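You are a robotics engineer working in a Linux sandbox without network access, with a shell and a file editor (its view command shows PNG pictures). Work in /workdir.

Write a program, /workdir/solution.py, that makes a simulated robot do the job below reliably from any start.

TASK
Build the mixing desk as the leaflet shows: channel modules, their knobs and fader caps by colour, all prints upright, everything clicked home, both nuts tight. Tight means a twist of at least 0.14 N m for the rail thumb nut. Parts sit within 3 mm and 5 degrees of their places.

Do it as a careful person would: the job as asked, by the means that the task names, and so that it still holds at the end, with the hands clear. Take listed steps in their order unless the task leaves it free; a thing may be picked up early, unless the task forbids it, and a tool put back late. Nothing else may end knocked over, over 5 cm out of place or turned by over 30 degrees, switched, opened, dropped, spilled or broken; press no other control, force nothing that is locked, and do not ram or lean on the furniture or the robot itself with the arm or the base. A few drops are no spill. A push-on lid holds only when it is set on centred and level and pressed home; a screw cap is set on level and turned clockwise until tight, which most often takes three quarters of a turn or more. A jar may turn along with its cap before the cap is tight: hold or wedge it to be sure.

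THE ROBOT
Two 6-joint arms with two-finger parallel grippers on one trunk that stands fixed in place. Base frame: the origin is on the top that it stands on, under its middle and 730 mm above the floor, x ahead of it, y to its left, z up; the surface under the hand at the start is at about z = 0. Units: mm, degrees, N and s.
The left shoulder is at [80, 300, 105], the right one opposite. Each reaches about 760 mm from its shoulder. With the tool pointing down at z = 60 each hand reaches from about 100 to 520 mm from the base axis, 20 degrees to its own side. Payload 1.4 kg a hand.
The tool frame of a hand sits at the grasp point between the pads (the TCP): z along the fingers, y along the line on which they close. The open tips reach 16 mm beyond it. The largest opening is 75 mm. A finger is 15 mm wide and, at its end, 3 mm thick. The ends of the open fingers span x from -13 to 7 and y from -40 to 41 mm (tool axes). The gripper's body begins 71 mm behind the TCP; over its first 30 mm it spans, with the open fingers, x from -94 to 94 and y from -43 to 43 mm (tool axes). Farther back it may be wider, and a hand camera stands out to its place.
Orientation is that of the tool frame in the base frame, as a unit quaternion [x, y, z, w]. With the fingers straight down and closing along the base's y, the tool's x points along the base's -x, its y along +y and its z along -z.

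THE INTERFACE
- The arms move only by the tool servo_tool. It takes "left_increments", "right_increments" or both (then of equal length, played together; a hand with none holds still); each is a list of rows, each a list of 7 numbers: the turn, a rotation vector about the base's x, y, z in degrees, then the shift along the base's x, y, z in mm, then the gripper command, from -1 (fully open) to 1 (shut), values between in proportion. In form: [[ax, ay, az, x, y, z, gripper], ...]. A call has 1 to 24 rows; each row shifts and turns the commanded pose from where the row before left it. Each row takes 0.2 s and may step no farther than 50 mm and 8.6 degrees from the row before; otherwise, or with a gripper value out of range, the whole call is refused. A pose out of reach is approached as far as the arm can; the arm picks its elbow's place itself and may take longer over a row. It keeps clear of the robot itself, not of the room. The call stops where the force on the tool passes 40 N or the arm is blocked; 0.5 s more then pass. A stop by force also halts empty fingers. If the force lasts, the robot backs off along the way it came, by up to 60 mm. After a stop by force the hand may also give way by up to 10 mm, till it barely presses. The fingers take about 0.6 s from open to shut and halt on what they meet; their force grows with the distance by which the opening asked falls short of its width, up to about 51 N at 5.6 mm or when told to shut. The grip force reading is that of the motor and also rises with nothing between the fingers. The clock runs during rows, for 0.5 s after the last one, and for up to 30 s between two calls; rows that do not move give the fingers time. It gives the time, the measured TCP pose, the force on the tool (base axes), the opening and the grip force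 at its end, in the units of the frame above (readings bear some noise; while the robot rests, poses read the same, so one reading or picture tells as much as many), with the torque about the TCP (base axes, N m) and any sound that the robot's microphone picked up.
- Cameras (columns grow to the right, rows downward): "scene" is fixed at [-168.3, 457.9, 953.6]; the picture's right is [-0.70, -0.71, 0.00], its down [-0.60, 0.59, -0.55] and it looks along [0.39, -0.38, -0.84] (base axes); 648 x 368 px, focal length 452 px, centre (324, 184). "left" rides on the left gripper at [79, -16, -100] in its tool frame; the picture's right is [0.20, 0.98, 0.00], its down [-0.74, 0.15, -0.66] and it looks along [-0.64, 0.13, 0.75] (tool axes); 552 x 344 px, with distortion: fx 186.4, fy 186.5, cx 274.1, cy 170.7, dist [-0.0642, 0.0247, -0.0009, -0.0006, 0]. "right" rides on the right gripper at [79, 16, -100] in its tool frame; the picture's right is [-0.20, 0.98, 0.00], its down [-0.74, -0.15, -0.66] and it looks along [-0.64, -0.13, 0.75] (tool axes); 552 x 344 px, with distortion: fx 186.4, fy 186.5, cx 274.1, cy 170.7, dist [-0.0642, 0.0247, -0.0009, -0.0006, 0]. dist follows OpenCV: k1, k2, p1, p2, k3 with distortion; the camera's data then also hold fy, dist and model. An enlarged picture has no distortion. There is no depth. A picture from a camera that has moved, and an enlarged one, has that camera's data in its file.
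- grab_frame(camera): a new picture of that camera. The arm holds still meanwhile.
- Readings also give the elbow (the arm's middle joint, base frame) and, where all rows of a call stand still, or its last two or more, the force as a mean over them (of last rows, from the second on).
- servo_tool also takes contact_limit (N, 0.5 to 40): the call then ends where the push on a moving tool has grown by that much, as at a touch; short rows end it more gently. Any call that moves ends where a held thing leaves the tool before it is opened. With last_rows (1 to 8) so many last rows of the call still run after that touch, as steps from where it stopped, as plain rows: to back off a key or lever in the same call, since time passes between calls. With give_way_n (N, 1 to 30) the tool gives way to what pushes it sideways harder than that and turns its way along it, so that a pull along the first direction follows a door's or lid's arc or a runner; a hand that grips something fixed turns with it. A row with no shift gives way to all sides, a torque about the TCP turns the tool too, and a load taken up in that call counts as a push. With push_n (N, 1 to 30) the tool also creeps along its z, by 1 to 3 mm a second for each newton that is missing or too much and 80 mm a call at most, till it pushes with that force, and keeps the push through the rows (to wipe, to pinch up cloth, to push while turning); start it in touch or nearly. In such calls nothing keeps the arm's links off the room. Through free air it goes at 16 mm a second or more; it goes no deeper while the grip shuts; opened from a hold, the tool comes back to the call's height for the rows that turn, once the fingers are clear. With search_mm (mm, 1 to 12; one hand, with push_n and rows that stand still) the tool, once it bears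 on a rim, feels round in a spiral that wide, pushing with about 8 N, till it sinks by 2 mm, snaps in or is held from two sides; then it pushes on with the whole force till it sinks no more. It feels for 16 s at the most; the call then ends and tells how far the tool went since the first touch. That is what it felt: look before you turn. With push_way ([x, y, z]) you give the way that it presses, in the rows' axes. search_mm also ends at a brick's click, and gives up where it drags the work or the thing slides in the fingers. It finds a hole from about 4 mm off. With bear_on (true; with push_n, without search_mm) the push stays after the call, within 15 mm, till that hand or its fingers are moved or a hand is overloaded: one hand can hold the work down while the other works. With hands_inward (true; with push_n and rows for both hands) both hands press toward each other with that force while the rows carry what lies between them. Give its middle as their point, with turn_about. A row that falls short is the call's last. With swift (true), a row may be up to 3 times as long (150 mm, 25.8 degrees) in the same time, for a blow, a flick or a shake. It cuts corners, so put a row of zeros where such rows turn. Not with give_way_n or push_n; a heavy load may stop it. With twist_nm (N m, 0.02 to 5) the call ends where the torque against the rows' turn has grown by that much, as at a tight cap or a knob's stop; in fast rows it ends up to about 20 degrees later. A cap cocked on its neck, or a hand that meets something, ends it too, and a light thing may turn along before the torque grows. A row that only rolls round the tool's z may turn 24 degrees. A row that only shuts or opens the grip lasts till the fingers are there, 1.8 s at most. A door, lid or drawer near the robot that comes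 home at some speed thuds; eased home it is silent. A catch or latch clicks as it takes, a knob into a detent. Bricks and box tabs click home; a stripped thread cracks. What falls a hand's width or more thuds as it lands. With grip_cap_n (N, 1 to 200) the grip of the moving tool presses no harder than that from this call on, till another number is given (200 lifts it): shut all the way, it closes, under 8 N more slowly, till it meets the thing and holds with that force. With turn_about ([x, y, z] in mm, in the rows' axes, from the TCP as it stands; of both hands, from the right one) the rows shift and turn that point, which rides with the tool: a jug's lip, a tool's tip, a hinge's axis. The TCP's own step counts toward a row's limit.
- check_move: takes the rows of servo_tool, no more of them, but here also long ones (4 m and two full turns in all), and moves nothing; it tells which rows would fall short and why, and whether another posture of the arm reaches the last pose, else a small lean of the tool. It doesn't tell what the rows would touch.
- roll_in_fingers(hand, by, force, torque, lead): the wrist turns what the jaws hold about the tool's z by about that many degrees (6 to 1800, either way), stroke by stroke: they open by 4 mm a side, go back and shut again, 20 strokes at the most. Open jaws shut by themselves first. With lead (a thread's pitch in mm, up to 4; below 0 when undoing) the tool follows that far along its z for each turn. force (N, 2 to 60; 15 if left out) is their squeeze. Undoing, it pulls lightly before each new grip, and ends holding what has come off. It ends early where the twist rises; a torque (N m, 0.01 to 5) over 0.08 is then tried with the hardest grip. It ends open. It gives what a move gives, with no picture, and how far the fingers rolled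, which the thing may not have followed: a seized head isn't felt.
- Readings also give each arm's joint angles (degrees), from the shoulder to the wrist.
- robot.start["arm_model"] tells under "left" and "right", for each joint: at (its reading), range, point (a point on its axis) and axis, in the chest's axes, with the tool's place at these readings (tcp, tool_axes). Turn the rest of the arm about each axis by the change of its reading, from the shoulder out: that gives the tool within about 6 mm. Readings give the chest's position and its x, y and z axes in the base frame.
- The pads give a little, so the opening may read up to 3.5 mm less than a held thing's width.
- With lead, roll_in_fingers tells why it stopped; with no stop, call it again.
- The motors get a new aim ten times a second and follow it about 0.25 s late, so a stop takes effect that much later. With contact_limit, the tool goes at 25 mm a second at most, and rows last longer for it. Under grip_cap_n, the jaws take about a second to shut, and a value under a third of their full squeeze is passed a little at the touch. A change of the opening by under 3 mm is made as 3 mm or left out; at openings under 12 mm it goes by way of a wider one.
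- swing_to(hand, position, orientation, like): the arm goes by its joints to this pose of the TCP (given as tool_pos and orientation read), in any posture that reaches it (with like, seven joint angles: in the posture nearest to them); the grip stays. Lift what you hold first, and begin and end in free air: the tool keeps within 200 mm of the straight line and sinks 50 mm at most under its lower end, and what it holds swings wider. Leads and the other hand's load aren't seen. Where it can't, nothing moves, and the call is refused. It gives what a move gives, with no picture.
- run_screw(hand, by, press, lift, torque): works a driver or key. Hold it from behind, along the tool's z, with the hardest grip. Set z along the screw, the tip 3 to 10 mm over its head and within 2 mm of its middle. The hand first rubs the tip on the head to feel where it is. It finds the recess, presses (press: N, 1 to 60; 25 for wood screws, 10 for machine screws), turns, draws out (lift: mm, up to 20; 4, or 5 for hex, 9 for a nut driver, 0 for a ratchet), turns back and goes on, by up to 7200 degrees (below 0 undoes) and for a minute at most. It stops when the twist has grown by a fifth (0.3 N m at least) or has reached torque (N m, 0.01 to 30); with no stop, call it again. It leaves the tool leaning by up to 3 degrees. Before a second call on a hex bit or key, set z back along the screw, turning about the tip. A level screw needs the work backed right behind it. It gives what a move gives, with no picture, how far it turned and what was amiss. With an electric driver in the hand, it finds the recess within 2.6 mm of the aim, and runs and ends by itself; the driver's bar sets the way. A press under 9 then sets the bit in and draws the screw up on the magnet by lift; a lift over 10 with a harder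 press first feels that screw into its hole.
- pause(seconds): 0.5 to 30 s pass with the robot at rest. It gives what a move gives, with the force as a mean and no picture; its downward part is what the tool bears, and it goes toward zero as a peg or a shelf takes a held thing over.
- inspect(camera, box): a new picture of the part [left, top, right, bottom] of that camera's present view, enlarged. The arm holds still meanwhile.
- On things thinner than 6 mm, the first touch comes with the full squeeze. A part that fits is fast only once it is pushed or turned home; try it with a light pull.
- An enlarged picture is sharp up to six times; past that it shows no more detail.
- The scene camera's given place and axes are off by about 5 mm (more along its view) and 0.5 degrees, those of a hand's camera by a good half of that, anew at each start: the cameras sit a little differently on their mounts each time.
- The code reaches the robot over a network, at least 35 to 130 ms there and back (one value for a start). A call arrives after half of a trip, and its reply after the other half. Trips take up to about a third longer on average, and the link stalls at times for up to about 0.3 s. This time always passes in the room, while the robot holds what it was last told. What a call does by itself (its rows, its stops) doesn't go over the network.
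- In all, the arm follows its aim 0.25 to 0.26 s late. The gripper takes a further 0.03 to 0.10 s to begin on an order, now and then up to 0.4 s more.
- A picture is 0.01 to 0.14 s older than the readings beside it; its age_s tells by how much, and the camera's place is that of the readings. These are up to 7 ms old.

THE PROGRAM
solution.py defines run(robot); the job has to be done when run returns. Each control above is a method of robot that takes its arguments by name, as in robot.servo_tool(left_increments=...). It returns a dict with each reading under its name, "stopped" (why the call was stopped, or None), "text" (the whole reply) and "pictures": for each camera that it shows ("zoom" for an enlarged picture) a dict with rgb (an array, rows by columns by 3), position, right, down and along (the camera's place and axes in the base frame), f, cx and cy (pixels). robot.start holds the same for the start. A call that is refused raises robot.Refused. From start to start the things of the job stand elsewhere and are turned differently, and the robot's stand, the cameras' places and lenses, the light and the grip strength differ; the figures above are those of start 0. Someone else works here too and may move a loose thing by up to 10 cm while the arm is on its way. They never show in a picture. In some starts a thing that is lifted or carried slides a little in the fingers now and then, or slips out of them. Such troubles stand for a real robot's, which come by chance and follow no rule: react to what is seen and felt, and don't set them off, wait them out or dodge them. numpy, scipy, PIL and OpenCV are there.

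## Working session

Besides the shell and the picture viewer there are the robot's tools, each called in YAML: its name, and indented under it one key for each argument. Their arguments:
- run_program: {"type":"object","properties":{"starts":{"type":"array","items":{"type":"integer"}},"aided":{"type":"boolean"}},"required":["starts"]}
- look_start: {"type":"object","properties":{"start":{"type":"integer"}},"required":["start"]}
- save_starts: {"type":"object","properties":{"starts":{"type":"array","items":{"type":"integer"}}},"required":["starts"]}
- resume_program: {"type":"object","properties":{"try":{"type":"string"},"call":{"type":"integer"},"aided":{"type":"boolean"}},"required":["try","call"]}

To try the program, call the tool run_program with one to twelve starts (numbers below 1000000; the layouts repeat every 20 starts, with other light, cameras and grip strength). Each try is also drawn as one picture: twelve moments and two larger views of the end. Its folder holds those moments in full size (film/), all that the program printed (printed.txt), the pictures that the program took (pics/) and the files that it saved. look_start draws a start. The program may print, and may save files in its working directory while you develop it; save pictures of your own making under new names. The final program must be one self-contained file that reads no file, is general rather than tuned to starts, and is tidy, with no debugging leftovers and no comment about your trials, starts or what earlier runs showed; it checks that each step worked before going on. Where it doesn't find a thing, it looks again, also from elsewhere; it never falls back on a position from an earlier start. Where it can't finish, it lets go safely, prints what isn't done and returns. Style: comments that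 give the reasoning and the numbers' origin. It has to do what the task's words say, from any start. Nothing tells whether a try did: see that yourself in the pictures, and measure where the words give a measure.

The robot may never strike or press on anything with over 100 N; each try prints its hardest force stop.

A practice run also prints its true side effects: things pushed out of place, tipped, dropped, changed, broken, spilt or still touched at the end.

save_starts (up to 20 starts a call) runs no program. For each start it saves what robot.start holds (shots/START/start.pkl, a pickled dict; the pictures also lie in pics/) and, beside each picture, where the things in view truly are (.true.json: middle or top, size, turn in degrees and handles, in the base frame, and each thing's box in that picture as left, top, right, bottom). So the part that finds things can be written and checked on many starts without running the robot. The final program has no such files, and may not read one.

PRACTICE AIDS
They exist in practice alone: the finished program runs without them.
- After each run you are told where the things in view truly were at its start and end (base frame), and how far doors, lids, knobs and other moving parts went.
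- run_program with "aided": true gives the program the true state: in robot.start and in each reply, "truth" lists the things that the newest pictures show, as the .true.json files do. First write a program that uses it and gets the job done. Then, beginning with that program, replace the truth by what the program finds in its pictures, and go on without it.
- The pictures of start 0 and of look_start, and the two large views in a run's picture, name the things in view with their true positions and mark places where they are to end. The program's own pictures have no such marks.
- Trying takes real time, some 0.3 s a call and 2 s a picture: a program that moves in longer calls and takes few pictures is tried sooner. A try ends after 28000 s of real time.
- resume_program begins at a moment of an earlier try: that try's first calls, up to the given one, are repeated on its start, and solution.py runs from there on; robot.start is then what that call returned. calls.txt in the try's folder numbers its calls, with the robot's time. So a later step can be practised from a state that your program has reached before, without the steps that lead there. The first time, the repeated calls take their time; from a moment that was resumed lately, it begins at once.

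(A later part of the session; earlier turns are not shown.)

```bash
cd /workdir; cat src/40_arm.py src/30_vision.py
```

```text
# --------------------------------------------------------------------------
# The arms
# --------------------------------------------------------------------------

# Axes, links and ranges as in robot.start["arm_model"]. The joints are waist,
# shoulder, elbow, wrist pitch, wrist side tilt and roll.
AXES = (Z, Y, Y, Y, X, Z)
LINKS = (at(20, 0, 0), at(0, 0, 264), at(-60, 0, 245), at(0, 0, 74), HERE, at(44, 0, 166.3))
LOWEST, HIGHEST = np.array([[-148, -88, 16, -88, -88, -118], [148, 118, 175, 88, 88, 118]])
SHOULDER = np.eye(6)[1]
# Drawn in, with the fingers down and as high as the wrist then allows.
TUCKED = np.array([0.0, 0, 92, 85, 0, 0])
WIDEST, TIP = 75.0, 16.0
UPPER_ARM = Shape([box((-50, 50), (-50, 50), (-300, 50))], pitch=400)
# What the readings miss, as standard deviations: the joints' zeros, their sag
# under the hand's weight, the pose of the arm's foot and the camera's mount.
ERRORS = np.array([0.1, 2, 2, 3, 3, 3] + [0.3] * 6 + [1, 1, 4, 30, 30, 12] + [0.5] * 3 + [2.5] * 3)
# What even the calibrated readings miss: backlash and the links' bending.
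PLAY = leeway(0.12, 0.5)
# Degrees by which each joint gives way to 1 N m, as read while pressing.
SOFTNESS = np.array([0.15, 0.12, 0.17, 4, 4, 4])


def chain(q):
    """The frames of shoulder, elbow, wrist, knuckle (twice) and tool, from the arm's foot."""
    links = (turn(axis, q[..., i]) @ LINKS[i] for i, axis in enumerate(AXES))
    return list(itertools.accumulate(links, np.matmul))


def solve(T):
    """The joint angles for tool poses given from the arm's foot; nan where there are none."""
    knuckle = apply(T, -place(LINKS[5]))
    waist = np.arctan2(knuckle[..., 1], knuckle[..., 0])
    M = turn(Z, -np.degrees(waist)) @ T
    pitch = np.arctan2(M[..., 0, 2], M[..., 2, 2]) % (2 * np.pi)
    out, up = norm(knuckle[..., :2]) - 20 - 74 * np.sin(pitch), knuckle[..., 2] - 74 * np.cos(pitch)
    upper, fore = 264, np.hypot(245, 60)
    with np.errstate(invalid="ignore"):
        bend = np.arccos((out ** 2 + up ** 2 - upper ** 2 - fore ** 2) / (2 * upper * fore))
    shoulder = np.arctan2(out, up) - np.arctan2(fore * np.sin(bend), upper + fore * np.cos(bend))
    elbow = bend + np.arctan2(60, 245)
    side, roll = np.arcsin(np.clip(-M[..., 1, 2], -1, 1)), np.arctan2(M[..., 1, 0], M[..., 1, 1])
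    return np.degrees(np.stack([waist, shoulder, elbow, pitch - shoulder - elbow, side, roll], -1))


def spare_range(q):
    """Degrees to the nearest end of a joint's range; negative out of reach."""
    return np.nan_to_num(np.minimum(q - LOWEST, HIGHEST - q).min(-1), nan=-99)


def levers(q, point):
    """About each joint, the lever of a downward force on a point of the tool."""
    frames = chain(q)
    point = apply(frames[5], point)
    return np.stack([dot(np.cross(Z, point - place(F)), F[..., :3, :3] @ axis)
                     for F, axis in zip([HERE] + frames, AXES)], -1)


def loads(q):
    """The levers of the hand's weight, each as a share of a long one."""
    return levers(q, (-29, 0, -96)) / (1, 400, 300, 150, 70, 15)


@functools.cache
def hand_shape(opening):
    """Fingers, body and drive in the tool frame."""
    # z, back edge, inner and outer face of a finger, from its tip to its root.
    levels = ((TIP, -4.9, 0, 2.5), (-9.6, -26.4, 0.6, 7.5), (-38, -51, 2.2, 19.6),
              (-49.3, -74, 2.9, 24.4), (-62, -96, 2, 27))
    rings = [[rectangle((back, 7), sorted(side * (opening / 2 + t) for t in faces), z)
              for side in (-1, 1)] for z, back, *faces in levels]
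    solids = [Solid(root, tip) for tips, roots in zip(rings, rings[1:])
              for tip, root in zip(tips, roots)]
    solids += [box((-97, 9), (-44, 44), (-88, -62)), drum((31, 31), (-166, -88), (-44, 0), 8)]
    return Shape(solids, pitch=50)


def balls(points, radius):
    return np.c_[points, np.full(len(points), radius)]


@functools.cache
def hand_balls(opening, sign):
    """The hand as rows of x, y, z and radius, densest at the fingertips."""
    solids = hand_shape(opening).solids
    camera = np.array([87, -18 * sign, -110])
    return np.vstack([balls(s.skin(4), 0) for s in solids[:2]]
                     + [balls(s.skin(12), 2) for s in solids[2:4]]
                     + [balls(s.skin(20), 7) for s in solids[4:]]
                     + [balls(np.linspace((-20, 0, -130), camera, 6), 14), balls([camera], 24)])


@functools.cache
def lookouts():
    """Joint angles that hold the hand, pointing more or less down, above all parts."""
    low, high = np.array([[-115, -25, 35, 45, -35, -112], [115, 55, 130, 85, 35, 112]])
    q = np.random.default_rng(0).uniform(low, high, (60000, 6))
    T = chain(q)[5]
    return q[(abs(T[:, 2, 3] - 95) < 55) & (T[:, 2, 2] < -0.72) & (norm(T[:, :2, 3]) > 130)][:6000]


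def camera_pose(picture):
    axes = np.c_[picture["right"], picture["down"], picture["along"]]
    return at(picture["position"]) @ nudge(np.r_[rotvec(axes), 0, 0, 0])


class Arm:
    """One arm: its readings, its calibration against the desk and its moves.

    Joint angles are always readings or commands; poses are always true ones.
    """

    def __init__(self, robot, name):
        self.robot, self.name, self.sign = robot, name, 1 if name == "left" else -1
        self.foot = self.stand = at(60, 300 * self.sign, 105)
        self.errors, self.doubt, self.sightings = np.zeros(24), np.diag(ERRORS), []
        # What the last picture of the desk says is still amiss just where the hand is.
        self.shift, self.clicks = HERE, 0
        self.note(robot.start)
        self.aim, self.span, self.load = self.q, WIDEST, np.zeros((0, 4))
        self.lens, self.cast = robot.start["pictures"][name], np.ones(3)
        self.mount = inv(self.foot @ chain(self.q)[5]) @ camera_pose(self.lens)

    def note(self, reply):
        def reading(what):
            return np.array(reply[f"{self.name}_{what}"], float)

        j, mirror = reading("joint angles"), -self.sign
        q = np.array([mirror * j[0], j[1], j[3], j[4], mirror * (j[5] - 90), mirror * j[6]])
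        # The tool's place is given more finely than the angles are.
        T = chain(q)[5]
        finer = solve(at(reading("tool_pos") - place(self.foot @ T)) @ T)
        self.q = finer if abs(finer - q).max() < 0.5 else q
        self.opening = float(reading("opening"))
        self.force, self.torque = (self.stand[:3, :3] @ reading(r) for r in ("ft_force", "torque"))
        self.listen(reply)

    def listen(self, reply):
        sounds = [line for line in reply["text"].splitlines() if line.startswith("heard")]
        self.clicks += any("snap" in line or "click" in line for line in sounds)
        return reply

    # Where the arm truly is

    def base(self, errors):
        return self.shift @ nudge(errors[12:18], place(self.stand)) @ self.stand

    def frames(self, q, errors=None):
        e = self.errors if errors is None else errors
        base = self.base(e)
        return [base @ F for F in chain(q + e[:6] + e[6:12] * loads(q))]

    def camera(self, q, errors=None):
        e = self.errors if errors is None else errors
        return self.frames(q, e)[5] @ self.mount @ nudge(e[18:])

    def joints(self, T):
        q = solve(inv(self.base(self.errors)) @ T) - self.errors[:6]
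        return q - self.errors[6:12] * loads(q)

    @property
    def tool(self):
        return self.frames(self.q)[5]

    def misses(self, q, seen, errors):
        """The steps by which desks seen from the camera lie off the true one, and their
        slopes against the errors."""
        def steps(e):
            desk = self.camera(q, e) @ seen
            return np.concatenate([rotvec(desk), place(desk)], -1)

        now = steps(errors)
        return now, np.stack([steps(errors + 0.01 * e) - now for e in np.eye(24)], -1) * 100

    def spread(self):
        """How far the desk may seem to lie off its place in a picture taken now."""
        J = self.misses(self.q, inv(self.camera(self.q)), self.errors)[1] @ self.doubt
        return np.linalg.cholesky(J @ J.T + 4 * PLAY ** 2)

    def learn(self, view, desk):
        """Add a fit of the desk and estimate the errors anew from all fits so far."""
        self.shift = HERE
        scatter = inv(desk.information + 1e-4 * np.eye(6)) + PLAY ** 2
        self.sightings.append((self.q, inv(view.T) @ desk.T, inv(np.linalg.cholesky(scatter))))
        q, seen, whiten = (np.array(column) for column in zip(*self.sightings))
        trust = np.ones(len(q))
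        for _ in range(3):
            miss, slope = self.misses(q, seen, self.errors)
            J = (whiten @ slope * trust[:, None, None]).reshape(-1, 24) * ERRORS
            miss = dot(whiten, miss[:, None])
            doubt = inv(J.T @ J + np.eye(24))
            change = -doubt @ (J.T @ (miss * trust[:, None]).ravel() + self.errors / ERRORS)
            self.errors = self.errors + ERRORS * change
            # A fit that disagrees with the rest by over four deviations counts less.
            left = miss + (whiten @ slope) @ (ERRORS * change)
            trust = 1 / np.sqrt(1 + dot(left, left) / 16)
        self.doubt = ERRORS[:, None] * np.linalg.cholesky(doubt)

    def anchor(self, view, desk):
        """Take the hand to be just where a fit of the desk, made in this posture, puts it."""
        self.shift = inv(desk.T) @ view.T @ inv(self.camera(self.q)) @ self.shift

    # Pictures

    def look(self, blockers, point=None, radius=0.0):
        """The whole view, or as large a one as shows a ball about the point."""
        T = self.camera(self.q)
        frames = self.frames(self.q)
        blockers = [*blockers, (UPPER_ARM, frames[1]),
                    (hand_shape(round(self.opening + 1)), frames[5])]
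        view = View(self.lens, T)
        half = view.size / 2
        zoom = 1 if point is None else half[1] * norm(point - view.eye) / view.focal[1] / radius
        if zoom < 1.1:
            picture = self.listen(self.robot.grab_frame(camera=self.name))["pictures"][self.name]
        else:
            half = half / min(zoom, 6)
            middle = np.clip(view.project(point), half, view.size - half)
            window = np.r_[middle - half, middle + half].tolist()
            reply = self.listen(self.robot.inspect(camera=self.name, box=window))
            picture = reply["pictures"]["zoom"]
        view = View(picture, T, blockers)
        view.rgb /= self.cast
        return view

    # Moves

    def clearance(self, room, q, hand):
        """The least gap between the room and the forearm or the balls that ride on the tool,
        or between those and the upper arm."""
        frames = self.frames(q)
        elbow, wrist, knuckle = (place(F) for F in frames[1:4])
        links = np.concatenate([np.linspace(elbow, wrist, 7, axis=-2),
                                np.linspace(wrist, knuckle, 3, axis=-2)], -2)
        points = np.concatenate([apply(frames[5], hand[:, :3]), links], -2)
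        own = apply(inv(frames[1]) @ frames[5], hand[:, :3])
        own[..., 2] -= np.clip(own[..., 2], -264, 0)
        return np.minimum(room.gaps(points, np.r_[hand[:, 3], np.full(10, 42)]).min(-1),
                          (norm(own) - hand[:, 3] - 40).min(-1))

    def play(self, path, rest=1, **options):
        """Command a list of joint angles row by row, then so many rows of rest."""
        path = np.vstack([self.aim, *path, *[path[-1]] * rest])
        T = chain(path)[5]
        rows = np.c_[rotvec(T[1:] @ inv(T[:-1])), np.diff(place(T), axis=0),
                     np.full(len(T) - 1, 1 - 2 * self.span / WIDEST)].round(4)
        for first in range(0, len(rows), 24):
            reply = self.robot.servo_tool(
                **{f"{self.name}_increments": rows[first:first + 24].tolist()}, **options)
            self.note(reply)
            if reply["stopped"]:
                self.aim = self.q
                raise Setback(f"the {self.name} arm was stopped: {reply['stopped']}")
        self.aim = path[-1]

    def glide(self, T, pace=10, gain=1.0, **options):
        """Move the tool straight to a pose nearby, by so many mm a row.

        The command moves by what is left to go, so that repeated calls take up
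        the few mm by which the joints' friction holds the tool back.
        """
        now = self.tool
        step = gain * step_of(T @ inv(now), place(now))
        count = int(1 + max(norm(step[:3]) / 6, norm(step[3:]) / pace))
        line = [nudge(step * k / count, place(now)) @ now for k in range(count + 1)]
        q = self.joints(np.array(line))
        path = self.aim + q[1:] - q[0]
        if spare_range(path).min() < -1.5:
            raise Setback(f"the {self.name} arm cannot reach")
        self.play(path, **options)

    def settle(self, T, tolerance):
        """Glide on till the readings put the fingertips where T has them."""
        for _ in range(4):
            if norm(apply(self.tool, TIP * Z) - apply(T, TIP * Z)) < tolerance:
                break
            self.glide(T, gain=0.85)

    def lower(self, by):
        self.glide(at(0, 0, -by) @ self.tool)

    def bear(self, force, point=TIP * Z):
        """Press straight down with a point of the tool that is in touch with something.

        The wrist is so soft that a hand which is merely sent downwards pushes along
        the line from wrist to fingertips: that cocks a part and shoves the desk. So
        each joint is commanded ahead of its reading by just its share of the force.
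        """
        aim = self.q + SOFTNESS * levers(self.q, point) * force / 1000
        self.play(stepped([self.aim, np.clip(aim, LOWEST - 1.5, HIGHEST + 1.5)], 20, 6)[1:])

    def relax(self):
        """Take back all push. The links spring back too, so it takes two goes."""
        for _ in range(2):
            self.bear(0)

    def grip(self, span):
        self.span = float(np.clip(span, 0, WIDEST))
        self.play([self.aim])

    def follow(self, corners, pace=35):
        """Go through joint angles in free air, by so many mm a row."""
        self.play(stepped([self.aim, *corners], pace, 7.5)[1:])
        # At rest the joints stand about where they are commanded. Leaning towards
        # their readings mends what is not known of the command after a stop.
        self.aim = (self.aim + self.q) / 2

    def waypoints(self, ends):
        """The two ends of a way, the same raised or drawn in, and lookouts between them."""
        tucked = np.c_[ends[:, 0], np.tile(TUCKED[1:], (2, 1))]
        detours = norm(lookouts()[:, None] - ends).sum(1)
        stops = np.vstack([*(ends - lift * SHOULDER for lift in (0, 5, 12, 22)),
                           self.joints(at(0, 0, 30) @ self.frames(ends)[5]),
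                           tucked, tucked - 20 * SHOULDER,
                           lookouts()[np.argsort(detours)[:1500:50]]])
        return stops[spare_range(stops) >= min(spare_range(ends).min(), 0)]

    def travel(self, room, goal):
        """Go to the joint angles by the shortest way that stays clear. The legs between
        waypoints are checked only as they come into question."""
< truncated lines 323-331 >
..., return_predecessors=True)[1], [(1, 1)]
            while legs[0][0]:
                legs.insert(0, (before[legs[0][0]], legs[0][0]))
            legs.pop()
            if set(legs) <= set(lack):
                break
            for leg in set(legs) - set(lack):
                path = stepped(stops[list(leg)], 10, 4)
                gaps = self.clearance(room, path, hand)
                # 24 mm allow for corners cut at speed; near its ends a way may be as tight as they.
                need = (tight - 3 + norm(place(self.frames(path)[5])[:, None] - tips) / 4).min(1)
                lack[leg], least[leg] = max((np.minimum(need, 24) - gaps).max(), 0), gaps.min()
                cost[leg] += 10 * lack[leg] + 3 * lack[leg] ** 2
        if min(map(least.get, legs)) < min(tight.min() - 5, 2):
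            raise Setback(f"the {self.name} arm finds no clear way")
        self.shift = HERE
        self.follow([stops[k] for _, k in legs], 35 if max(map(lack.get, legs)) < 8 else 10)


def stepped(corners, shift, angle):
    """A path through joint angles with steps of the tool of at most so many mm and degrees."""
    path = [corners[0]]
    for a, b in zip(corners, corners[1:]):
        T = chain(np.linspace(a, b, 13))[5]
        steps = 12 * max(norm(np.diff(place(T), axis=0)).max() / shift,
                         norm(rotvec(T[1:] @ inv(T[:-1]))).max() / angle)
        path += list(np.linspace(a, b, int(np.ceil(steps - 1e-6)) + 1)[1:])
    return np.array(path + [corners[-1]] * (len(path) == 1))


# --------------------------------------------------------------------------
# Fitting shapes to pictures by their edges
# --------------------------------------------------------------------------

# Edge strength is the step in brightness per pixel over the brightness itself.
# Grain gives about 0.01, a clean edge 0.05 to 0.4.
CLEAR_EDGE = 0.05
# Blur and lighting make a part look larger or smaller by this much (mm) all round.
SIZE_DOUBT = 0.1

Edges = namedtuple("Edges", "pixel across gain points hue light loose weight length")
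Fit = namedtuple("Fit", "T score length information covariance")
CHANCE = np.random.default_rng(0).standard_normal((500, 6))

# Range of hue (degrees) and least saturation of each paint. The table's wood
# has a hue of about 35 and a saturation of up to 0.5.
TONES = {"red": (-20, 13, 0.45), "orange": (13, 32, 0.62), "yellow": (39, 66, 0.53),
         "green": (95, 170, 0.3), "blue": (200, 245, 0.36)}


def tones(rgb):
    """For each paint, which pixels of a picture have it."""
    hue, saturation, value = cv2.split(cv2.cvtColor(rgb, cv2.COLOR_RGB2HSV))
    return {name: ((hue - low) % 360 < high - low) & (saturation > least) & (value > 35)
            for name, (low, high, least) in TONES.items()}


class View:
    """A picture, the camera's pose and the (shape, pose) pairs that may hide things in it."""

    def __init__(self, picture, T, blockers=()):
        self.T, self.blockers = T, list(blockers)
        self.focal = np.array([picture["f"], picture.get("fy", picture["f"])])
        # The given centre counts from the picture's corner, arrays from a pixel's middle.
        self.centre = np.array([picture["cx"], picture["cy"]]) - 0.5
        self.dist = picture.get("dist", np.zeros(5))
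        self.rgb = cv2.GaussianBlur(picture["rgb"].astype(np.float32), (0, 0), 0.6)
        self.size = np.array(self.rgb.shape[1::-1])

    @property
    def eye(self):
        return place(self.T)

    def tones(self):
        return tones(self.rgb)

    def taken(self):
        """A mask of the known parts, with a margin."""
        solids = [(s, T) for shape, T in self.blockers if shape.marks for s in shape.solids]
        return cv2.dilate(self.covered((s, T) for s, T in solids if s.hue.any()), disc(4))

    def project(self, points):
        """Pixels of points; those behind the camera land far outside the picture."""
        local = (points - self.eye) @ self.T[:3, :3]
        depth = np.maximum(local[..., 2], 1e-3)
        x, y = (np.clip(local[..., k] / depth, -3, 3) for k in (0, 1))
        k1, k2, p1, p2, k3 = self.dist
        r = x * x + y * y
        bulge = 1 + r * (k1 + r * (k2 + r * k3))
        bent = [x * bulge + 2 * p1 * x * y + p2 * (r + 2 * x * x),
                y * bulge + 2 * p2 * x * y + p1 * (r + 2 * y * y)]
        return np.stack(bent, -1) * self.focal + self.centre

    def rays(self, pixels):
        K = np.array([[self.focal[0], 0, self.centre[0]], [0, self.focal[1], self.centre[1]],
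                      [0, 0, 1]])
        flat = cv2.undistortPoints(np.reshape(pixels, (-1, 1, 2)).astype(float), K, self.dist)
        return unit(np.c_[flat[:, 0], np.ones(len(flat))] @ self.T[:3, :3].T)

    def inside(self, pixels, border=3):
        return ((pixels > border) & (pixels < self.size - 1 - border)).all(-1)

    def colours(self, pixels):
        """The colours at a two-dimensional array of pixels."""
        return cv2.remap(self.rgb, pixels.astype(np.float32), None, cv2.INTER_CUBIC,
                         borderMode=cv2.BORDER_REPLICATE)

    def shows(self, points):
        return self.inside(self.project(points)) & ~self.hidden(points)

    def paint(self, points):
        """The colours at those of the points that are in view."""
        column, row = np.rint(self.project(points[self.shows(points)])).astype(int).T
        return self.rgb[row, column]

    def hidden(self, points, others=()):
        hidden = np.zeros(len(points), bool)
        for shape, T in (*self.blockers, *others):
            back = inv(T)
            hidden |= shape.hides(apply(back, points), apply(back, self.eye), -0.15)
        return hidden

    def shows_well(self, points):
        """Which points are near, seen steeply enough and clear of the border and the hand."""
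        around = points + 15 * np.array([X, Y, -X, -Y])[:, None]
        shown = self.inside(self.project(around), 10).all(0) & ~self.hidden(points)
        shown &= self.hidden(around.reshape(-1, 3) + 40 * Z).reshape(4, -1).sum(0) == 0
        return shown & (norm(self.eye - points) < 400) & (angle_between(self.eye - points, Z) < 52)

    def covered(self, solids):
        """A mask of the pixels that (solid, pose) pairs take up."""
        mask = np.zeros(self.size[::-1], np.uint8)
        for solid, T in solids:
            points = apply(T, solid.hull)
            points = points[angle_between(points - self.eye, self.T[:3, 2]) < 80]
            if len(points):
                cv2.fillConvexPoly(mask, cv2.convexHull(self.project(points).astype(np.int32)), 1)
        return mask

    def edges(self, shape, T, others=()):
        """The points of a shape's outline, creases and marks that this picture shows."""
        eye = apply(inv(T), self.eye)
        way = unit(eye - shape.points)
        front1, front2 = dot(way, shape.n1), dot(way, shape.n2)
        rim = (front1 > 0) != (front2 > 0)
        flat = (np.minimum(front1, front2) > 0.12) & shape.sharp
        i = np.flatnonzero((rim | flat) & (shape.seen > 0))
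        side = unit(np.cross(shape.along[i], way[i]))
        side *= np.sign(dot(side, shape.out[i]) + 1e-9)[:, None]
        local = shape.points[i] + shape.soft[i, None] * np.where(rim[i, None], side, shape.out[i])
        keep = self.inside(self.project(apply(T, local)))
        keep[keep] = ~shape.hides(local[keep], eye, -0.15, shape.owner[i[keep]])
        keep[keep] = ~self.hidden(apply(T, local[keep]), others)
        i, points, side = i[keep], apply(T, local[keep]), side[keep] @ T[:3, :3].T
        pixel = self.project(points)
        rates = np.stack([self.project(points + 0.1 * e) - pixel for e in np.eye(3)], -1) * 10
        tangent = unit(dot(rates, (shape.along[i] @ T[:3, :3].T)[:, None]))
        across = tangent[:, ::-1] * [1, -1]
        gain = (rates * across[..., None]).sum(1)
        sign = np.sign(dot(gain, side))[:, None]
        crease, mark = ~rim[i] & (shape.owner[i] >= 0), shape.owner[i] < 0
        hue = shape.hue[i] * ~crease[:, None]
        # Any step counts where nothing is known about the two sides, and a little otherwise.
        known = (norm(hue) > 0) | (shape.light[i] != 0)
        loose = np.where(known, np.where(mark, 0, 0.25), 1)
        weight = shape.seen[i] * np.where(crease, 0.3, 1)
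        if shape.mirrors:
            rise = np.maximum(shape.n1[i] @ T[2, :3], shape.n2[i] @ T[2, :3])
            weight = np.where(mark, 3, np.interp(rise, (0.3, 0.7), (0.2, 1)))
        return Edges(pixel, across * sign, gain * sign, points, hue, shape.light[i], loose, weight,
                     shape.length[i])

    def responses(self, edges, offsets):
        """How much the picture looks like each edge at the offsets (px) across it."""
        step = offsets[1] - offsets[0]
        pixels = edges.pixel[:, None] + edges.across[:, None] * offsets[:, None]
        beside = edges.across[:, None, ::-1] * [1, -1]
        profile = sum(self.colours(pixels + k * beside) for k in (-1.2, 0, 1.2)) / 3
        change = gaussian_filter1d(profile, 0.7 / step, axis=1, order=1, mode="nearest") / step
        level = gaussian_filter1d(profile.mean(-1), 3 / step, axis=1, mode="nearest") + 20
        light = change.mean(-1)
        # Shade scales a colour; what is left of the change is one of hue.
        tint = change - profile * (light / (profile.mean(-1) + 1))[..., None]
        wanted = -1.5 * dot(tint, edges.hue[:, None]) - light * edges.light[:, None]
        anything = np.sqrt(light ** 2 + 2 * dot(tint, tint))
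        return (np.maximum(wanted, 0) + edges.loose[:, None] * anything) / level


def clarity(response):
    return response ** 2 / (response ** 2 + (CLEAR_EDGE / 2) ** 2)


def nearest_edges(view, edges, reach):
    """Offset (px) and clarity of the best edge within reach of each expected one."""
    offsets = np.arange(-reach - 2, reach + 2.01, 0.5)
    R = view.responses(edges, offsets)
    before, here, after = R[:, :-2], R[:, 1:-1], R[:, 2:]
    peak = (here >= before) & (here > after) & (abs(offsets[1:-1]) <= reach)
    worth = peak * np.sqrt(here) * np.exp(-0.5 * (offsets[1:-1] / reach) ** 2)
    rows, k = np.arange(len(R)), worth.argmax(1)
    a, b, c = before[rows, k], here[rows, k], after[rows, k]
    fine = np.clip(0.25 * (c - a) / (2 * b - a - c + 1e-9), -0.5, 0.5)
    return offsets[k + 1] + fine, clarity(b) * peak[rows, k]


def weakest_side(view, shape, T):
    """The least share of edges met among those that face one way. Furniture offers
    long straight edges, but seldom ones that close all round."""
    edges = view.edges(shape, T)
    met = nearest_edges(view, edges, 2 + round(0.2 * np.median(norm(edges.gain))))[1]
    facing = np.maximum(edges.across @ circle(1, 0, sides=12)[:, :2].T, 0) ** 6
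    length = edges.weight * edges.length
    return (((length * met) @ facing + 2) / (length @ facing + 2)).min()


def slopes(edges, pivot):
    """Pixels by which each edge moves across itself for a unit of each part of a step."""
    return np.c_[np.radians(np.cross(edges.points - pivot, edges.gain)), edges.gain]


def leeway(turn, shift):
    """Standard deviations of a step, as a matrix that scales six unit variables."""
    return np.diag(np.r_[np.broadcast_to(turn, 3), np.broadcast_to(shift, 3)].astype(float))


def search(view, edges, pivot, spread):
    """The step within the spread that lays most edges on the picture's, and their share.

    Edges are taken to move only across themselves, so one strip of pixels for
    each serves all guesses. The guesses close in on the best in five rounds.
    """
    edges = Edges(*(column[::1 + len(edges.pixel) // 300] for column in edges))
    J = slopes(edges, pivot) @ spread
    sway = np.median(norm(J))
    reach = int(np.clip(3 * sway + 3, 5, 60))
    R = clarity(view.responses(edges, np.arange(-reach, reach + 1.0)))
    best, rows = np.zeros(6), np.arange(len(R))
    for width in (1.2, 0.7, 0.4, 0.2, 0.1):
        slack = max(0.35 * width * sway, 0.6)
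        blurred = gaussian_filter1d(maximum_filter1d(R, 1 + 2 * int(slack / 2), axis=1), slack, 1)
        guesses = np.vstack([best, best + width * CHANCE])
        k = np.clip(np.rint(guesses @ J.T).astype(int) + reach, 0, 2 * reach)
        worth = blurred[rows, k] @ edges.weight * np.exp(-0.008 * dot(guesses, guesses))
        best = guesses[worth.argmax()]
    return best, worth.max() / edges.weight.sum()


def merit(found):
    """Edges met speak for a fit, edges missed against it."""
    return (found.score - 0.35) * found.length


def fit(items, view, spread, pivot=None, rough=True):
    """Move the (shape, pose) pairs as one until their edges lie on the picture's.

    The spread (see leeway) says how far from the given pose the truth may be.
    Returns the first pair's new pose, the share of edges met, their length and,
    for a step about the pivot, the picture's information and the covariance left.
    """
    shape, T = items[0]
    pivot = apply(T, shape.centre) if pivot is None else pivot
    z, result = np.zeros(6), None
    for reach in (None, None, 3, 2, 1.5) if rough else (3, 2, 1.5):
        step = spread @ z
        moved = [(s, nudge(step, pivot) @ P) for s, P in items]
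        each = [view.edges(*item, moved[:k] + moved[k + 1:]) for k, item in enumerate(moved)]
        edges = Edges(*(np.concatenate(column) for column in zip(*each)))
        if len(edges.pixel) < 12:
            return Fit(T, 0.0, 0.0, np.zeros((6, 6)), spread @ spread.T)
        if reach is None:
            narrow = 0.4 if z.any() else 1.0
            z = z + narrow * search(view, edges, pivot + step[3:], narrow * spread)[0]
            continue
        # The models are true to about 0.15 mm, which is more than a pixel when zoomed in.
        scale = np.maximum(1, 0.2 * norm(edges.gain))
        offset, clear = nearest_edges(view, edges, reach * round(np.median(scale)))
        # A seventh unknown lets the whole be a little larger or smaller than its model.
        G = slopes(edges, pivot + step[3:])
        swell = SIZE_DOUBT * dot(edges.gain, edges.points - pivot - step[3:]) / shape.radius
        J, left = np.c_[G @ spread, swell], offset
        # Neighbouring points share their errors: a picture counts as some 60 at most.
        trust = edges.weight * clear * 60 / (60 + len(G)) / (0.5 * scale) ** 2
        for width in (reach, reach / 2, reach / 3):
            w = trust / (1 + (left / (width * scale)) ** 2)
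            doubt = inv((J.T * w) @ J + np.eye(7))
            change = doubt @ (J.T @ (w * offset) - np.r_[z, 0])
            left = offset - J @ change
        z = z + change[:6]
        length = edges.weight * edges.length
        met = length @ (clear * np.exp(-0.5 * (left / scale) ** 2))
        result = Fit(nudge(spread @ z, pivot) @ T, met / length.sum(), length.sum(),
                     (G.T * w) @ G, spread @ doubt[:6, :6] @ spread.T)
    return result
```

```bash
cd /workdir; cat src/45_parts.py src/60_planner.py
```

```text
# --------------------------------------------------------------------------
# The parts
# --------------------------------------------------------------------------

HALF_TURNS = (turn(X, 180), turn(Y, 180), turn(Z, 180))
# Between two pictures the camera's own pose is off by about DRIFT. Far from the desk,
# where the calibration is less sure, or after a nudge, a part may seem as far as ASTRAY.
DRIFT, ASTRAY = leeway(0.4, 1.0), leeway((2, 2, 5), (7, 7, 2.5))
# How far a part that rests on a known surface may be from its pose in the map.
RESTING = leeway((0.6, 0.6, 3), (2, 2, 1))

Holds = namedtuple("Holds", "T width cost")


def heighten(doubt, up, by, accuracy):
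    """The likeliest step, and the covariance left, once a thing is found so much higher."""
    row = np.r_[0, 0, 0, up]
    gain = doubt @ row / (row @ doubt @ row + accuracy ** 2)
    return gain * by, doubt - np.outer(gain, row @ doubt)


class Part:
    """A part of the kit, its seat and what is known of where it is.

    Each kind sets:
    same      turns that leave it as it is
    alike     turns that leave only its body's outline about as it is
    rests     turns from upright into the ways it can lie on a flat top, best first
    carded    whether it plugs in by a card, and so ends just where it should
    stands    whether upright is one of these, or needs a rack or a lucky balance
    lean      how far off a rest it may be let go and still fall into it
    pinches   where to hold it: the point between the pads, their axis, the width, a cost
    depths    how far the fingertips may pass that point, each with a cost
    entry     the way from where it first meets its seat till it is home
    feet      the points that have to meet their holes
    push      the most force (N) to push it home with, or 0 if it is no push fit
    thread    how much of the entry has to be screwed
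    slides    how much of the entry it may slide by itself
    """

    same, alike, rests = (HERE,), HALF_TURNS, (HERE,)
    # Push fits take up to 30 N; at 40 N the robot would back off.
    holder, least_score, long, push, thread, slides = None, 0.62, False, 31, 0, 0
    carded, stands, lean, depths = False, True, 24, ((4, 0), (1.5, 0.5), (-1, 1.5))

    def __init__(self, name, shape, seat, tone="metal"):
        self.name, self.shape, self.seat, self.tone = name, shape, seat, tone
        self.skin = np.vstack([s.skin(4) for s in shape.solids])
        self.T, self.doubt, self.evidence, self.last_seen = None, None, None, np.zeros(3)
        # A nut is seated once it is on its stud, but done only when it is tight.
        self.seated = self.done = False
        # How often it has been put down, and from which sides it has been looked at.
        self.layovers, self.bearings = 0, []

    @property
    def middle(self):
        return apply(self.T, self.shape.centre)

    @property
    def goal(self):
        """How far the hand has to be able to take it."""
        return at(0, 0, self.thread + self.slides) @ self.seat

    @property
    def lift(self):
        """How far to raise it, to be clear of its seat or of what it lay on."""
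        return self.entry - self.thread - self.slides + 15

    @property
    def flips(self):
        middle = self.shape.centre
        return np.array([at(middle) @ R @ at(-middle) for R in (HERE, *self.alike)])

    def holds(self):
        """Tool poses in its frame at which only the pads touch it, with widths and costs."""
        holds = []
        for middle, axis, width, cost in self.pinches:
            hand = hand_balls(round(width + 2), 1)
            sideways = at(middle) @ nudge(np.r_[swing(Y, axis), 0, 0, 0])
            for flip, angle, (depth, toll) in itertools.product(
                    (0,) if isinstance(self, Round) else (0, 180), range(0, 360, 10), self.depths):
                T = sideways @ turn(Y, angle) @ turn(Z, flip) @ at(0, 0, depth - TIP)
                if (self.shape.gaps(apply(T, hand[:, :3])) - hand[:, 3] / 2).min() > -0.5:
                    holds.append((T, width, cost + toll))
        return Holds(*(np.array(column) for column in zip(*holds)))

    def lying(self, R, middle):
        """Its pose when so turned, with its middle above a point of a flat top."""
        T = R @ at(-self.shape.centre)
        return at(middle[:2], middle[2] - apply(T, self.skin)[:, 2].min()) @ T

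    def credible(self, view, found, share=0.35):
        """Whether a fit is good, with at least that share of the part's upper half in view."""
        points = apply(found.T, self.skin)
        return (found.score > self.least_score
                and view.shows(points[points[:, 2] > points[:, 2].mean()]).mean() > share)

    def marked_down(self, view, found):
        """The fit with a lower score, by how much of its paint lies outside its outline."""
        if self.tone not in TONES or found.score < self.least_score:
            return found
        scale = view.focal[0] / norm(apply(found.T, self.shape.centre) - view.eye)
        outside = 1 - view.covered((solid, found.T) for solid in self.shape.solids)
        away = cv2.distanceTransform(outside, cv2.DIST_L2, 3) / scale
        paint = view.tones[self.tone] & (away < 8) & ((away == 0) | (view.taken == 0))
        patches = cv2.connectedComponents(paint.view(np.uint8))[1]
        own = away[np.isin(patches, patches[paint & (away == 0)])]
        return found._replace(score=found.score * (1 - 2 * (own > 1.5).sum() / (len(own) + 1)))

    def wears_its_tone(self, view, T):
        inside = view.covered([(self.shape.solids[0], T)])
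        colours = view.rgb[inside > 0]
        shares = {tone: mask.mean() for tone, mask in tones(colours[None]).items()}
        chief = max(shares, key=shares.get)
        if self.tone in shares:
            return chief == self.tone and shares[chief] > 0.03
        around = np.median(view.rgb[cv2.dilate(inside, disc(12)) > inside].max(1))
        grey = np.ptp(colours, axis=1) < 0.28 * colours.max(1)
        black = (colours.max(1) < 0.6 * around).mean()
        return shares[chief] < 0.2 and (black > 0.15 if self.tone == "black" else
                                        black < 0.3 and grey.mean() > 0.4)

    def suppose(self, T):
        """Begin anew from a rough pose."""
        self.T, self.doubt = T, leeway(5, 4) ** 2
        self.evidence, self.bearings = np.zeros(len(self.flips)), []

    def adopt(self, view, found, floor):
        """Begin anew from a first sighting."""
        self.suppose(found.T)
        self.bearings.append((view.eye - self.middle)[:2])
        # True sightings have a merit of 1.5 to 8 times the radius, shadows far less.
        if not self.study(view, floor) or self.evidence.max() < self.shape.radius:
            self.T = None

    def forget(self):
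        self.last_seen, self.T = self.last_seen if self.T is None else self.middle, None

    def study(self, view, floor):
        """Add what a picture tells of its pose and of which way round it is."""
        T, spread = self.T, np.linalg.cholesky(self.doubt + DRIFT ** 2)
        near, far = (fit([(self.shape, T)], view, within) for within in (spread, ASTRAY))
        if far.score > near.score + 0.05:
            T, spread = far.T, leeway(2, 2)
        first = T @ inv(self.flips[self.evidence.argmax()])
        fits = [self.marked_down(view, self.refit(view, first @ flip, spread, floor))
                for flip in self.flips]
        if not self.credible(view, max(fits, key=merit)):
            return False
        self.evidence += [merit(found) for found in fits]
        best = fits[self.evidence.argmax()]
        self.T, self.doubt = best.T, best.covariance
        return True

    def refit(self, view, T, spread, floor):
        """A picture tells little of a part's distance and lean; that it rests on something
        tells more. Only where that fits worse may it lean on what is not in the map."""
        free = fit([(self.shape, T)], view, spread)
        resting = fit([(self.shape, self.settled(free.T, view.eye, floor))], view, RESTING)
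        return resting if merit(resting) > 0.85 * merit(free) else free

    def settled(self, T, eye, floor):
        """The pose that it would sink into while its middle stays on the line of sight."""
        for _ in range(4):
            points, middle = apply(T, self.skin), apply(T, self.shape.centre)
            # The map makes things a little wider than they are.
            below = np.min([floor.height_at(points + 2 * aside) for aside in (X, Y, -X, -Y)], 0)
            # Each point rises with two leans (by degree) and with the middle.
            rises = np.c_[np.radians(np.cross(points - middle, Z))[:, :2], np.ones(len(points))]
            *leans, rise = linprog(Z, -rises, points[:, 2] - below,
                                   bounds=[(-6, 6), (-6, 6), (None, None)]).x
            shift = at_height(eye, middle - eye, middle[2] + rise) - middle
            T = nudge(np.r_[leans, 0, shift], middle) @ T
        return T

    @property
    def sure(self):
        """Whether it has shown clearly, and its prints and holes have told which way round
        it is by 12 mm of edges. Four further looks have to do in any case."""
        second, best = np.sort(self.evidence)[-2:]
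        return best > max(second + 12, 3.5 * self.shape.radius) or len(self.bearings) > 4


class Module(Part):
    # On a flat top it leans on its card; on its side it can be held only ahead of the card.
    rests, stands, lean, long = (HERE, *turn(X, (32.5, -32.5, 90, -90))), False, 16, True
    pinches = [((x, 0, 10), Y, 34.6, abs(x) / 30) for x in (-24, 0, 24)]
    pinches += [((x, 0, 9.85), Z, 19.7, 2) for x in (-50, 51)]
    carded, entry, feet = True, CARD_DEPTH, [(x, 0, -CARD_DEPTH) for x in (-35, 35)]


class Rail(Part):
    same, alike, rests = (HERE, turn(Z, 180)), (turn(Y, 90),), (HERE, turn(Y, -90))
    lean, long, depths = 32, True, ((4, 0), (0, 0.3), (-3.5, 1))
    pinches = [((0, y, 10), axis, width, abs(y) / 15)
               for y in (-20, 0, 20) for axis, width in ((X, 18), (Z, 20))]
    entry, feet, push = STUD_HEIGHT - TAB_HEIGHT, [(0, y, 0) for y in (-52, 52)], 0
    # The fingertips may meet the modules before it is quite down.
    slides = 7


class Round(Part):
    same, alike = turn(Z, np.arange(0, 360, 15)), (turn(X, 180),)
    rests, feet = turn(X, (0, 90, 180)), [(0, 0, 0)]


class Knob(Round):
    entry = SHAFT_HEIGHT - KNOB_GAP

    @property
    def pinches(self):
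        return [(self.shape.centre, Y, 2 * norm(self.shape.corners[:, :2]).mean(), 0)]


class Nut(Round):
    # It tips over its collar's edge at 40 degrees.
    lean, pinches = 16, [((0, 0, 9.2), Y, 21.8, 0)]
    entry, push, thread = STUD_HEIGHT - TAB_HEIGHT - RAIL_HEIGHT, 0, 6


class Aerial(Round):
    rests, stands, holder = turn(X, (0, 90)), False, at(AERIAL_BLOCK, BLOCK_TOP)
    pinches = [((0, 0, z), Y, 13.8 - z / 16, z / 60) for z in (25, 45, 60)]
    entry, feet = PLUG_DEPTH, [(0, 0, -PLUG_DEPTH)]


class Cap(Part):
    same, alike = (HERE, turn(Z, 180)), turn(X, (90, 180, 270))
    rests = (HERE, turn(X, 90), turn(Y, 90), turn(X, 180))
    pinches = [((0, 0, 8), Y, 15.6, 0), ((0, 0, 8), X, 23.6, 0.3), ((0, 0, 8), Z, 16, 1)]
    entry, feet = TANG_HEIGHT - CAP_GAP, [(x, 0, 0) for x in (-4, 4)]
    # It clicks at about 10 N; if it is stuck, much more would roll it off its tang.
    push = 17


class Battery(Part):
    rests = (HERE, *turn(Y, (33, -33, 90, -90)), *turn(X, (90, -90, 180)))
    stands, lean = False, 8
    # Lengthwise it leaves only 2.5 mm to each open finger.
    pinches = [((0, y, 14), X, 33.8, abs(y) / 30) for y in (-14, 0, 14)]
    pinches += [((0, 0, 13), Y, 70, 2)] + [((0, y, 13), Z, 26, 3) for y in (-29, 29)]
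    carded, entry, feet = True, CARD_DEPTH, [(0, y, -CARD_DEPTH) for y in (-20, 20)]


class Meter(Part):
    rests = (HERE, *turn(X, (23, -23, 90, -90)), *turn(Y, (90, -90, 180)))
    stands, lean = False, 16
    pinches = [((0, 0, 12), X, 38, 0), ((0, 0, 12), Y, 52, 0.3)]
    carded, entry, feet = True, CARD_DEPTH, [(x, 0, -CARD_DEPTH) for x in (-14, 14)]


def kit():
    """All parts, in the leaflet's order."""
    modules = [Module(f"{c} module", module_shape(c), at(SLOTS[c], 0), c) for c in PAINTS]
    rail = Rail("rail", rail_shape(), at(np.mean(STUDS, 0), TAB_HEIGHT))
    nut = nut_shape()
    nuts = [Nut(f"{side} nut", nut, at(stud, TAB_HEIGHT + RAIL_HEIGHT))
            for side, stud in zip(("left", "right"), STUDS)]
    knobs = [Knob(f"{m.tone} knob", knob_shape((8.9, 8.1), 17, 6.95, PAINTS[m.tone]),
                  m.seat @ at(GAIN_X, 0, MODULE_HEIGHT + KNOB_GAP), m.tone) for m in modules]
    caps = [Cap(f"{m.tone} fader cap", cap_shape(m.tone),
                m.seat @ at(FADER_X, 0, MODULE_HEIGHT + CAP_GAP), m.tone) for m in modules]
    master = Knob("master knob", knob_shape((17.2, 16), 20, 13.6, light=0), at(MASTER_SHAFT, KNOB_GAP))
    # It is all mirror: its flanks take on the grey of the board.
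    master.least_score = 0.5
    return [*modules, rail, *nuts, *knobs, *caps,
            Battery("battery", battery_shape(), at(BATTERY_SLOT, 0), "orange"),
            Meter("meter", meter_shape(), at(METER_SLOT, 0), "black"), master,
            Knob("phones knob", knob_shape((11.8, 10.9), 17, 9.25), at(PHONES_SHAFT, KNOB_GAP),
                 "black"),
            Aerial("aerial", aerial_shape(), at(AERIAL_SOCKET, 0.5), "black")]


# --------------------------------------------------------------------------
# Choosing how to hold a part, and where to put it down for a better hold
# --------------------------------------------------------------------------

# Each open finger stands so far off the part. The hand comes in and leaves along its
# fingers by BACK.
FINGER_GAP, BACK = 4.5, 35.0

# Putting a part down on the way costs this much, and as much more each further time.
LAYOVER = 3
# The cost taken for a lie from which no hold leads straight to the seat.
DEAD_END = 18

Plan = namedtuple("Plan", "cost arm tool width direct", defaults=(False,))
NO_PLAN = Plan(np.inf, None, None, None)


def open_for(width):
    return np.minimum(np.rint(width + 2 * FINGER_GAP), WIDEST)


def way_out(part, holds):
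    """How far the hand has to draw back till its tips have left the part."""
    return np.maximum(BACK, TIP + 8 - apply(inv(holds), part.shape.corners)[..., 2].min(-1))


def backed(tools, by):
    moved = tools.copy()
    moved[..., :3, 3] -= np.asarray(by)[..., None] * tools[..., :3, 2]
    return moved


class Planner(Scout):
    """Costs are on one scale: 1 is as bad as a hand that leans by 30 degrees."""

    def __init__(self, robot, parts):
        super().__init__(robot, parts)
        # The arm that holds a part, if any.
        self.arm = None

    @property
    def reserve(self):
        """Millimetres and degrees kept in hand while it is not known how the part will sit."""
        return 0 if self.arm else 1.5

    def posture_cost(self, arm, tools, *others):
        """The cost of tool poses, if the arm reaches them and the others that go with them."""
        q = np.array([arm.joints(T) for T in (tools, *others)])
        spare, lean = spare_range(q).min(0), angle_between(tools[..., :3, 2], -Z)
        # A stretched elbow turns far for a small step outwards.
        cost = ((lean / 30) ** 2 + (np.maximum(8 - spare, 0) / 6) ** 2
                + (np.maximum(60 - q[..., 2].min(0), 0) / 20) ** 2)
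        return np.where((spare > self.reserve) & (lean < 68 - self.reserve), cost, np.inf)

    def crowding(self, arm, room, tools, widths):
        """The cost of how near the open hand comes to other things."""
        gaps, openings = np.zeros(len(tools)), open_for(widths)
        for opening in np.unique(openings):
            these = openings == opening
            gaps[these] = arm.clearance(room, arm.joints(tools[these]),
                                        hand_balls(opening, arm.sign))
        return np.where(gaps > self.reserve - 2, (np.maximum(8 - gaps, 0) / 4) ** 2, np.inf)

    def site(self, arm, room, part, T, holds, toll=0):
        """For each hold, the least cost of having the part at T, and the tool's pose for it.

        There the hand comes and goes both empty and, from above, with the part.
        """
        tools = T @ np.array(part.same)[:, None] @ holds.T
        away = backed(tools, way_out(part, holds.T))
        cost = self.posture_cost(arm, tools, away, at(0, 0, part.lift) @ tools) + toll
        # The clearance takes longest, so only the easiest postures are tried for it.
        order = np.argsort(cost, None)[:np.isfinite(cost).sum()]
        result = np.full(cost.shape, np.inf)
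        for batch in np.array_split(order, range(150, len(order), 150)):
            k = np.unravel_index(batch, cost.shape)
            result[k] = cost[k] + np.maximum(*(self.crowding(arm, room, poses[k], holds.width[k[1]])
                                               for poses in (tools, away)))
            if len(batch) and cost[k][-1] > result.min() + 4:
                break
        turns = result.argmin(0), np.arange(len(holds.T))
        return result[turns], tools[turns]

    def seating(self, arm, room, part, holds):
        """The same for its seat. There a leaning hand pushes less truly, and the camera should
        have a quarter of the desk in the half of its picture that the hand leaves free."""
        tools = part.goal @ np.array(part.same)[:, None] @ holds.T
        x, y, z = np.moveaxis(apply(inv(tools @ arm.mount) @ self.desk, DESK_TOP[::7]), -1, 0)
        shown = ((abs(x) < 1.3 * z) & (-0.9 * z < y) & (y < 0.2 * z)).mean(-1)
        steep = np.maximum(angle_between(tools[..., :3, 2], -Z) - 30, 0)
        toll = 2 * np.maximum(1 - 4 * shown, 0) + (steep / 13) ** 2
        return self.site(arm, room, part, part.goal, holds, toll)

    def direct(self, part, T, rooms, seatings):
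        """The best way to take the part from a pose straight to its seat."""
        plans = []
        for arm, room, toll in zip(self.arms, rooms, seatings):
            cost, tools = self.site(arm, room, part, T, part.holds, toll)
            k = cost.argmin()
            plans.append(Plan(cost[k], arm, tools[k], part.holds.width[k], True))
        return min(plans, key=lambda plan: plan.cost)

    def attitudes(self, arm, part, hold, width):
        """For each rest, the best way to let go of it: cost, rest, and the tool's pose with
        the part's middle over the origin and all just clear of the plane z = 0."""
        hand = hand_balls(open_for(width), arm.sign)
        for rest in part.rests[not part.stands:]:
            options = []
            for same, lean in itertools.product(part.same, range(0, part.lean + 1, 8)):
                T = part.lying(rest @ same, np.zeros(3))
                middle = apply(T, part.shape.centre)
                upright = swing((T @ hold)[:3, 2], -Z)
                if norm(upright) - lean > 64:
                    continue
                leaned = nudge(np.r_[unit(upright) * min(lean, norm(upright)), 0, 0, 0], middle) @ T
                rise = max(1 - apply(leaned, part.skin)[:, 2].min(),
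                           2 - (apply(leaned @ hold, hand[:, :3])[:, 2] - hand[:, 3]).min())
                options.append(((max(norm(upright) - lean, 0) / 35) ** 2 + (lean / 20) ** 2
                                + (rise / 6) ** 2, T, at(0, 0, rise) @ leaned @ hold))
            if options:
                yield min(options, key=lambda option: option[0])

    def onward(self, part, lying, moves, seatings):
        """For each move of a lying part, about what it would then cost to take it to its seat."""
        tools, costs = lying @ np.array(part.same)[:, None] @ part.holds.T, []
        for arm, toll in zip(self.arms, seatings):
            rating = toll + (angle_between(tools[..., :3, 2], -Z) / 25) ** 2
            k = np.unravel_index(np.argsort(rating, None)[:36:3], rating.shape)
            costs.append(self.posture_cost(arm, moves[:, None] @ tools[k]) + toll[k[1]])
        return np.hstack(costs).min(1)

    def spots(self, arm, room, part, lying, tool, width, seatings):
        """Free, flat places to let go in that attitude, as costs and moves from the origin.
        Those come first from which the way on is easy."""
        points = np.mgrid[-280:120:25, -560:561:25, :1].reshape(3, -1).T.astype(float)
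        points[:, 2] = room.height_at(points)
        points = points[(points[:, 2] <= BOARD + 1) & (room.gaps(points + 16 * Z, np.zeros(1)) > 24)]
        moves = np.array([at(point) for point in points])[:, None] @ turn(Z, np.arange(0, 360, 30))
        moves = moves.reshape(-1, 4, 4)
        tools = moves @ tool
        cost = self.posture_cost(arm, tools, backed(tools, BACK), at(0, 0, part.lift) @ tools)
        cost += ((norm((place(moves) - place(arm.stand))[:, :2]) - 330) / 200) ** 2
        best = np.argsort(cost)[:min(np.isfinite(cost).sum(), 1200)]
        onward = np.minimum(self.onward(part, lying, moves[best], seatings), DEAD_END)
        # Leave room for the fingers all round, and for a part that tumbles or rolls.
        outline = apply(lying, part.skin)[::5] * (1, 1, 0)
        outline = np.vstack([outline, outline + 14 * unit(outline)])
        for k in best[np.argsort(cost[best] + onward)]:
            if np.ptp(room.height_at(apply(moves[k], outline))) < 1:
                crowding = self.crowding(arm, room, tools[k][None], np.array([width]))[0]
                if np.isfinite(crowding):
                    yield cost[k] + crowding / 4, moves[k]

    def layover(self, arm, part, hold, width, rooms, seatings):
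        """Where to put down a part so held that the next hold serves better."""
        room, best = rooms[self.arms.index(arm)], NO_PLAN
        for cost, lying, tool in sorted(self.attitudes(arm, part, hold, width), key=lambda a: a[0]):
            cost += LAYOVER * (part.layovers + 1)
            spots = self.spots(arm, room, part, lying, tool, width, seatings)
            for more, move in itertools.islice(spots, 0, 16 * (cost < best.cost), 5):
                # Failing a way on to the seat, a lie nearer to upright is a gain.
                if cost + more < best.cost:
                    onward = min(self.direct(part, move @ lying, rooms, seatings).cost,
                                 DEAD_END + angle_between(lying[:3, 2], Z) / 6)
                    if cost + more + onward < best.cost:
                        best = Plan(cost + more + onward, arm, move @ tool, width)
        return best

    def outlook(self, part, whim):
        """Each arm's room, and its costs of seating the part by each hold. With a whim, chance
        has a say, so that a hold that has failed is not chosen again and again."""
        rooms = [self.room(arm, but=part) for arm in self.arms]
        return rooms, [self.seating(arm, room, part, part.holds)[0] + part.holds.cost
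                       + whim * self.chance.exponential(1, len(part.holds.T))
                       for arm, room in zip(self.arms, rooms)]

    def choose(self, part, whim):
        """The arm and the tool's pose to pick the part up with."""
        rooms, seatings = self.outlook(part, whim)
        best, holds = self.direct(part, part.T, rooms, seatings), part.holds
        if best.cost < LAYOVER * (part.layovers + 1) + 2:
            return best
        offers = []
        for arm, room in zip(self.arms, rooms):
            toll = holds.cost + whim * self.chance.exponential(1, len(holds.T))
            cost, tools = self.site(arm, room, part, part.T, holds, toll)
            for k in np.argsort(cost)[:min(24, np.isfinite(cost).sum())]:
                # A first, quick rating: by how far from upright the part would then lie.
                gains = [more + angle_between(lying[:3, 2], Z) / 15
                         for more, lying, _ in self.attitudes(arm, part, holds.T[k], holds.width[k])]
                offers.append((cost[k] + min(gains, default=np.inf), cost[k], arm, tools[k], k))
        for _, cost, arm, tool, k in sorted(offers, key=lambda offer: offer[0])[:3]:
            cost += self.layover(arm, part, holds.T[k], holds.width[k], rooms, seatings).cost
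            if cost < best.cost:
                best = Plan(cost, arm, tool, holds.width[k])
        if not np.isfinite(best.cost):
            raise Setback("no hand can get at it")
        return best
```

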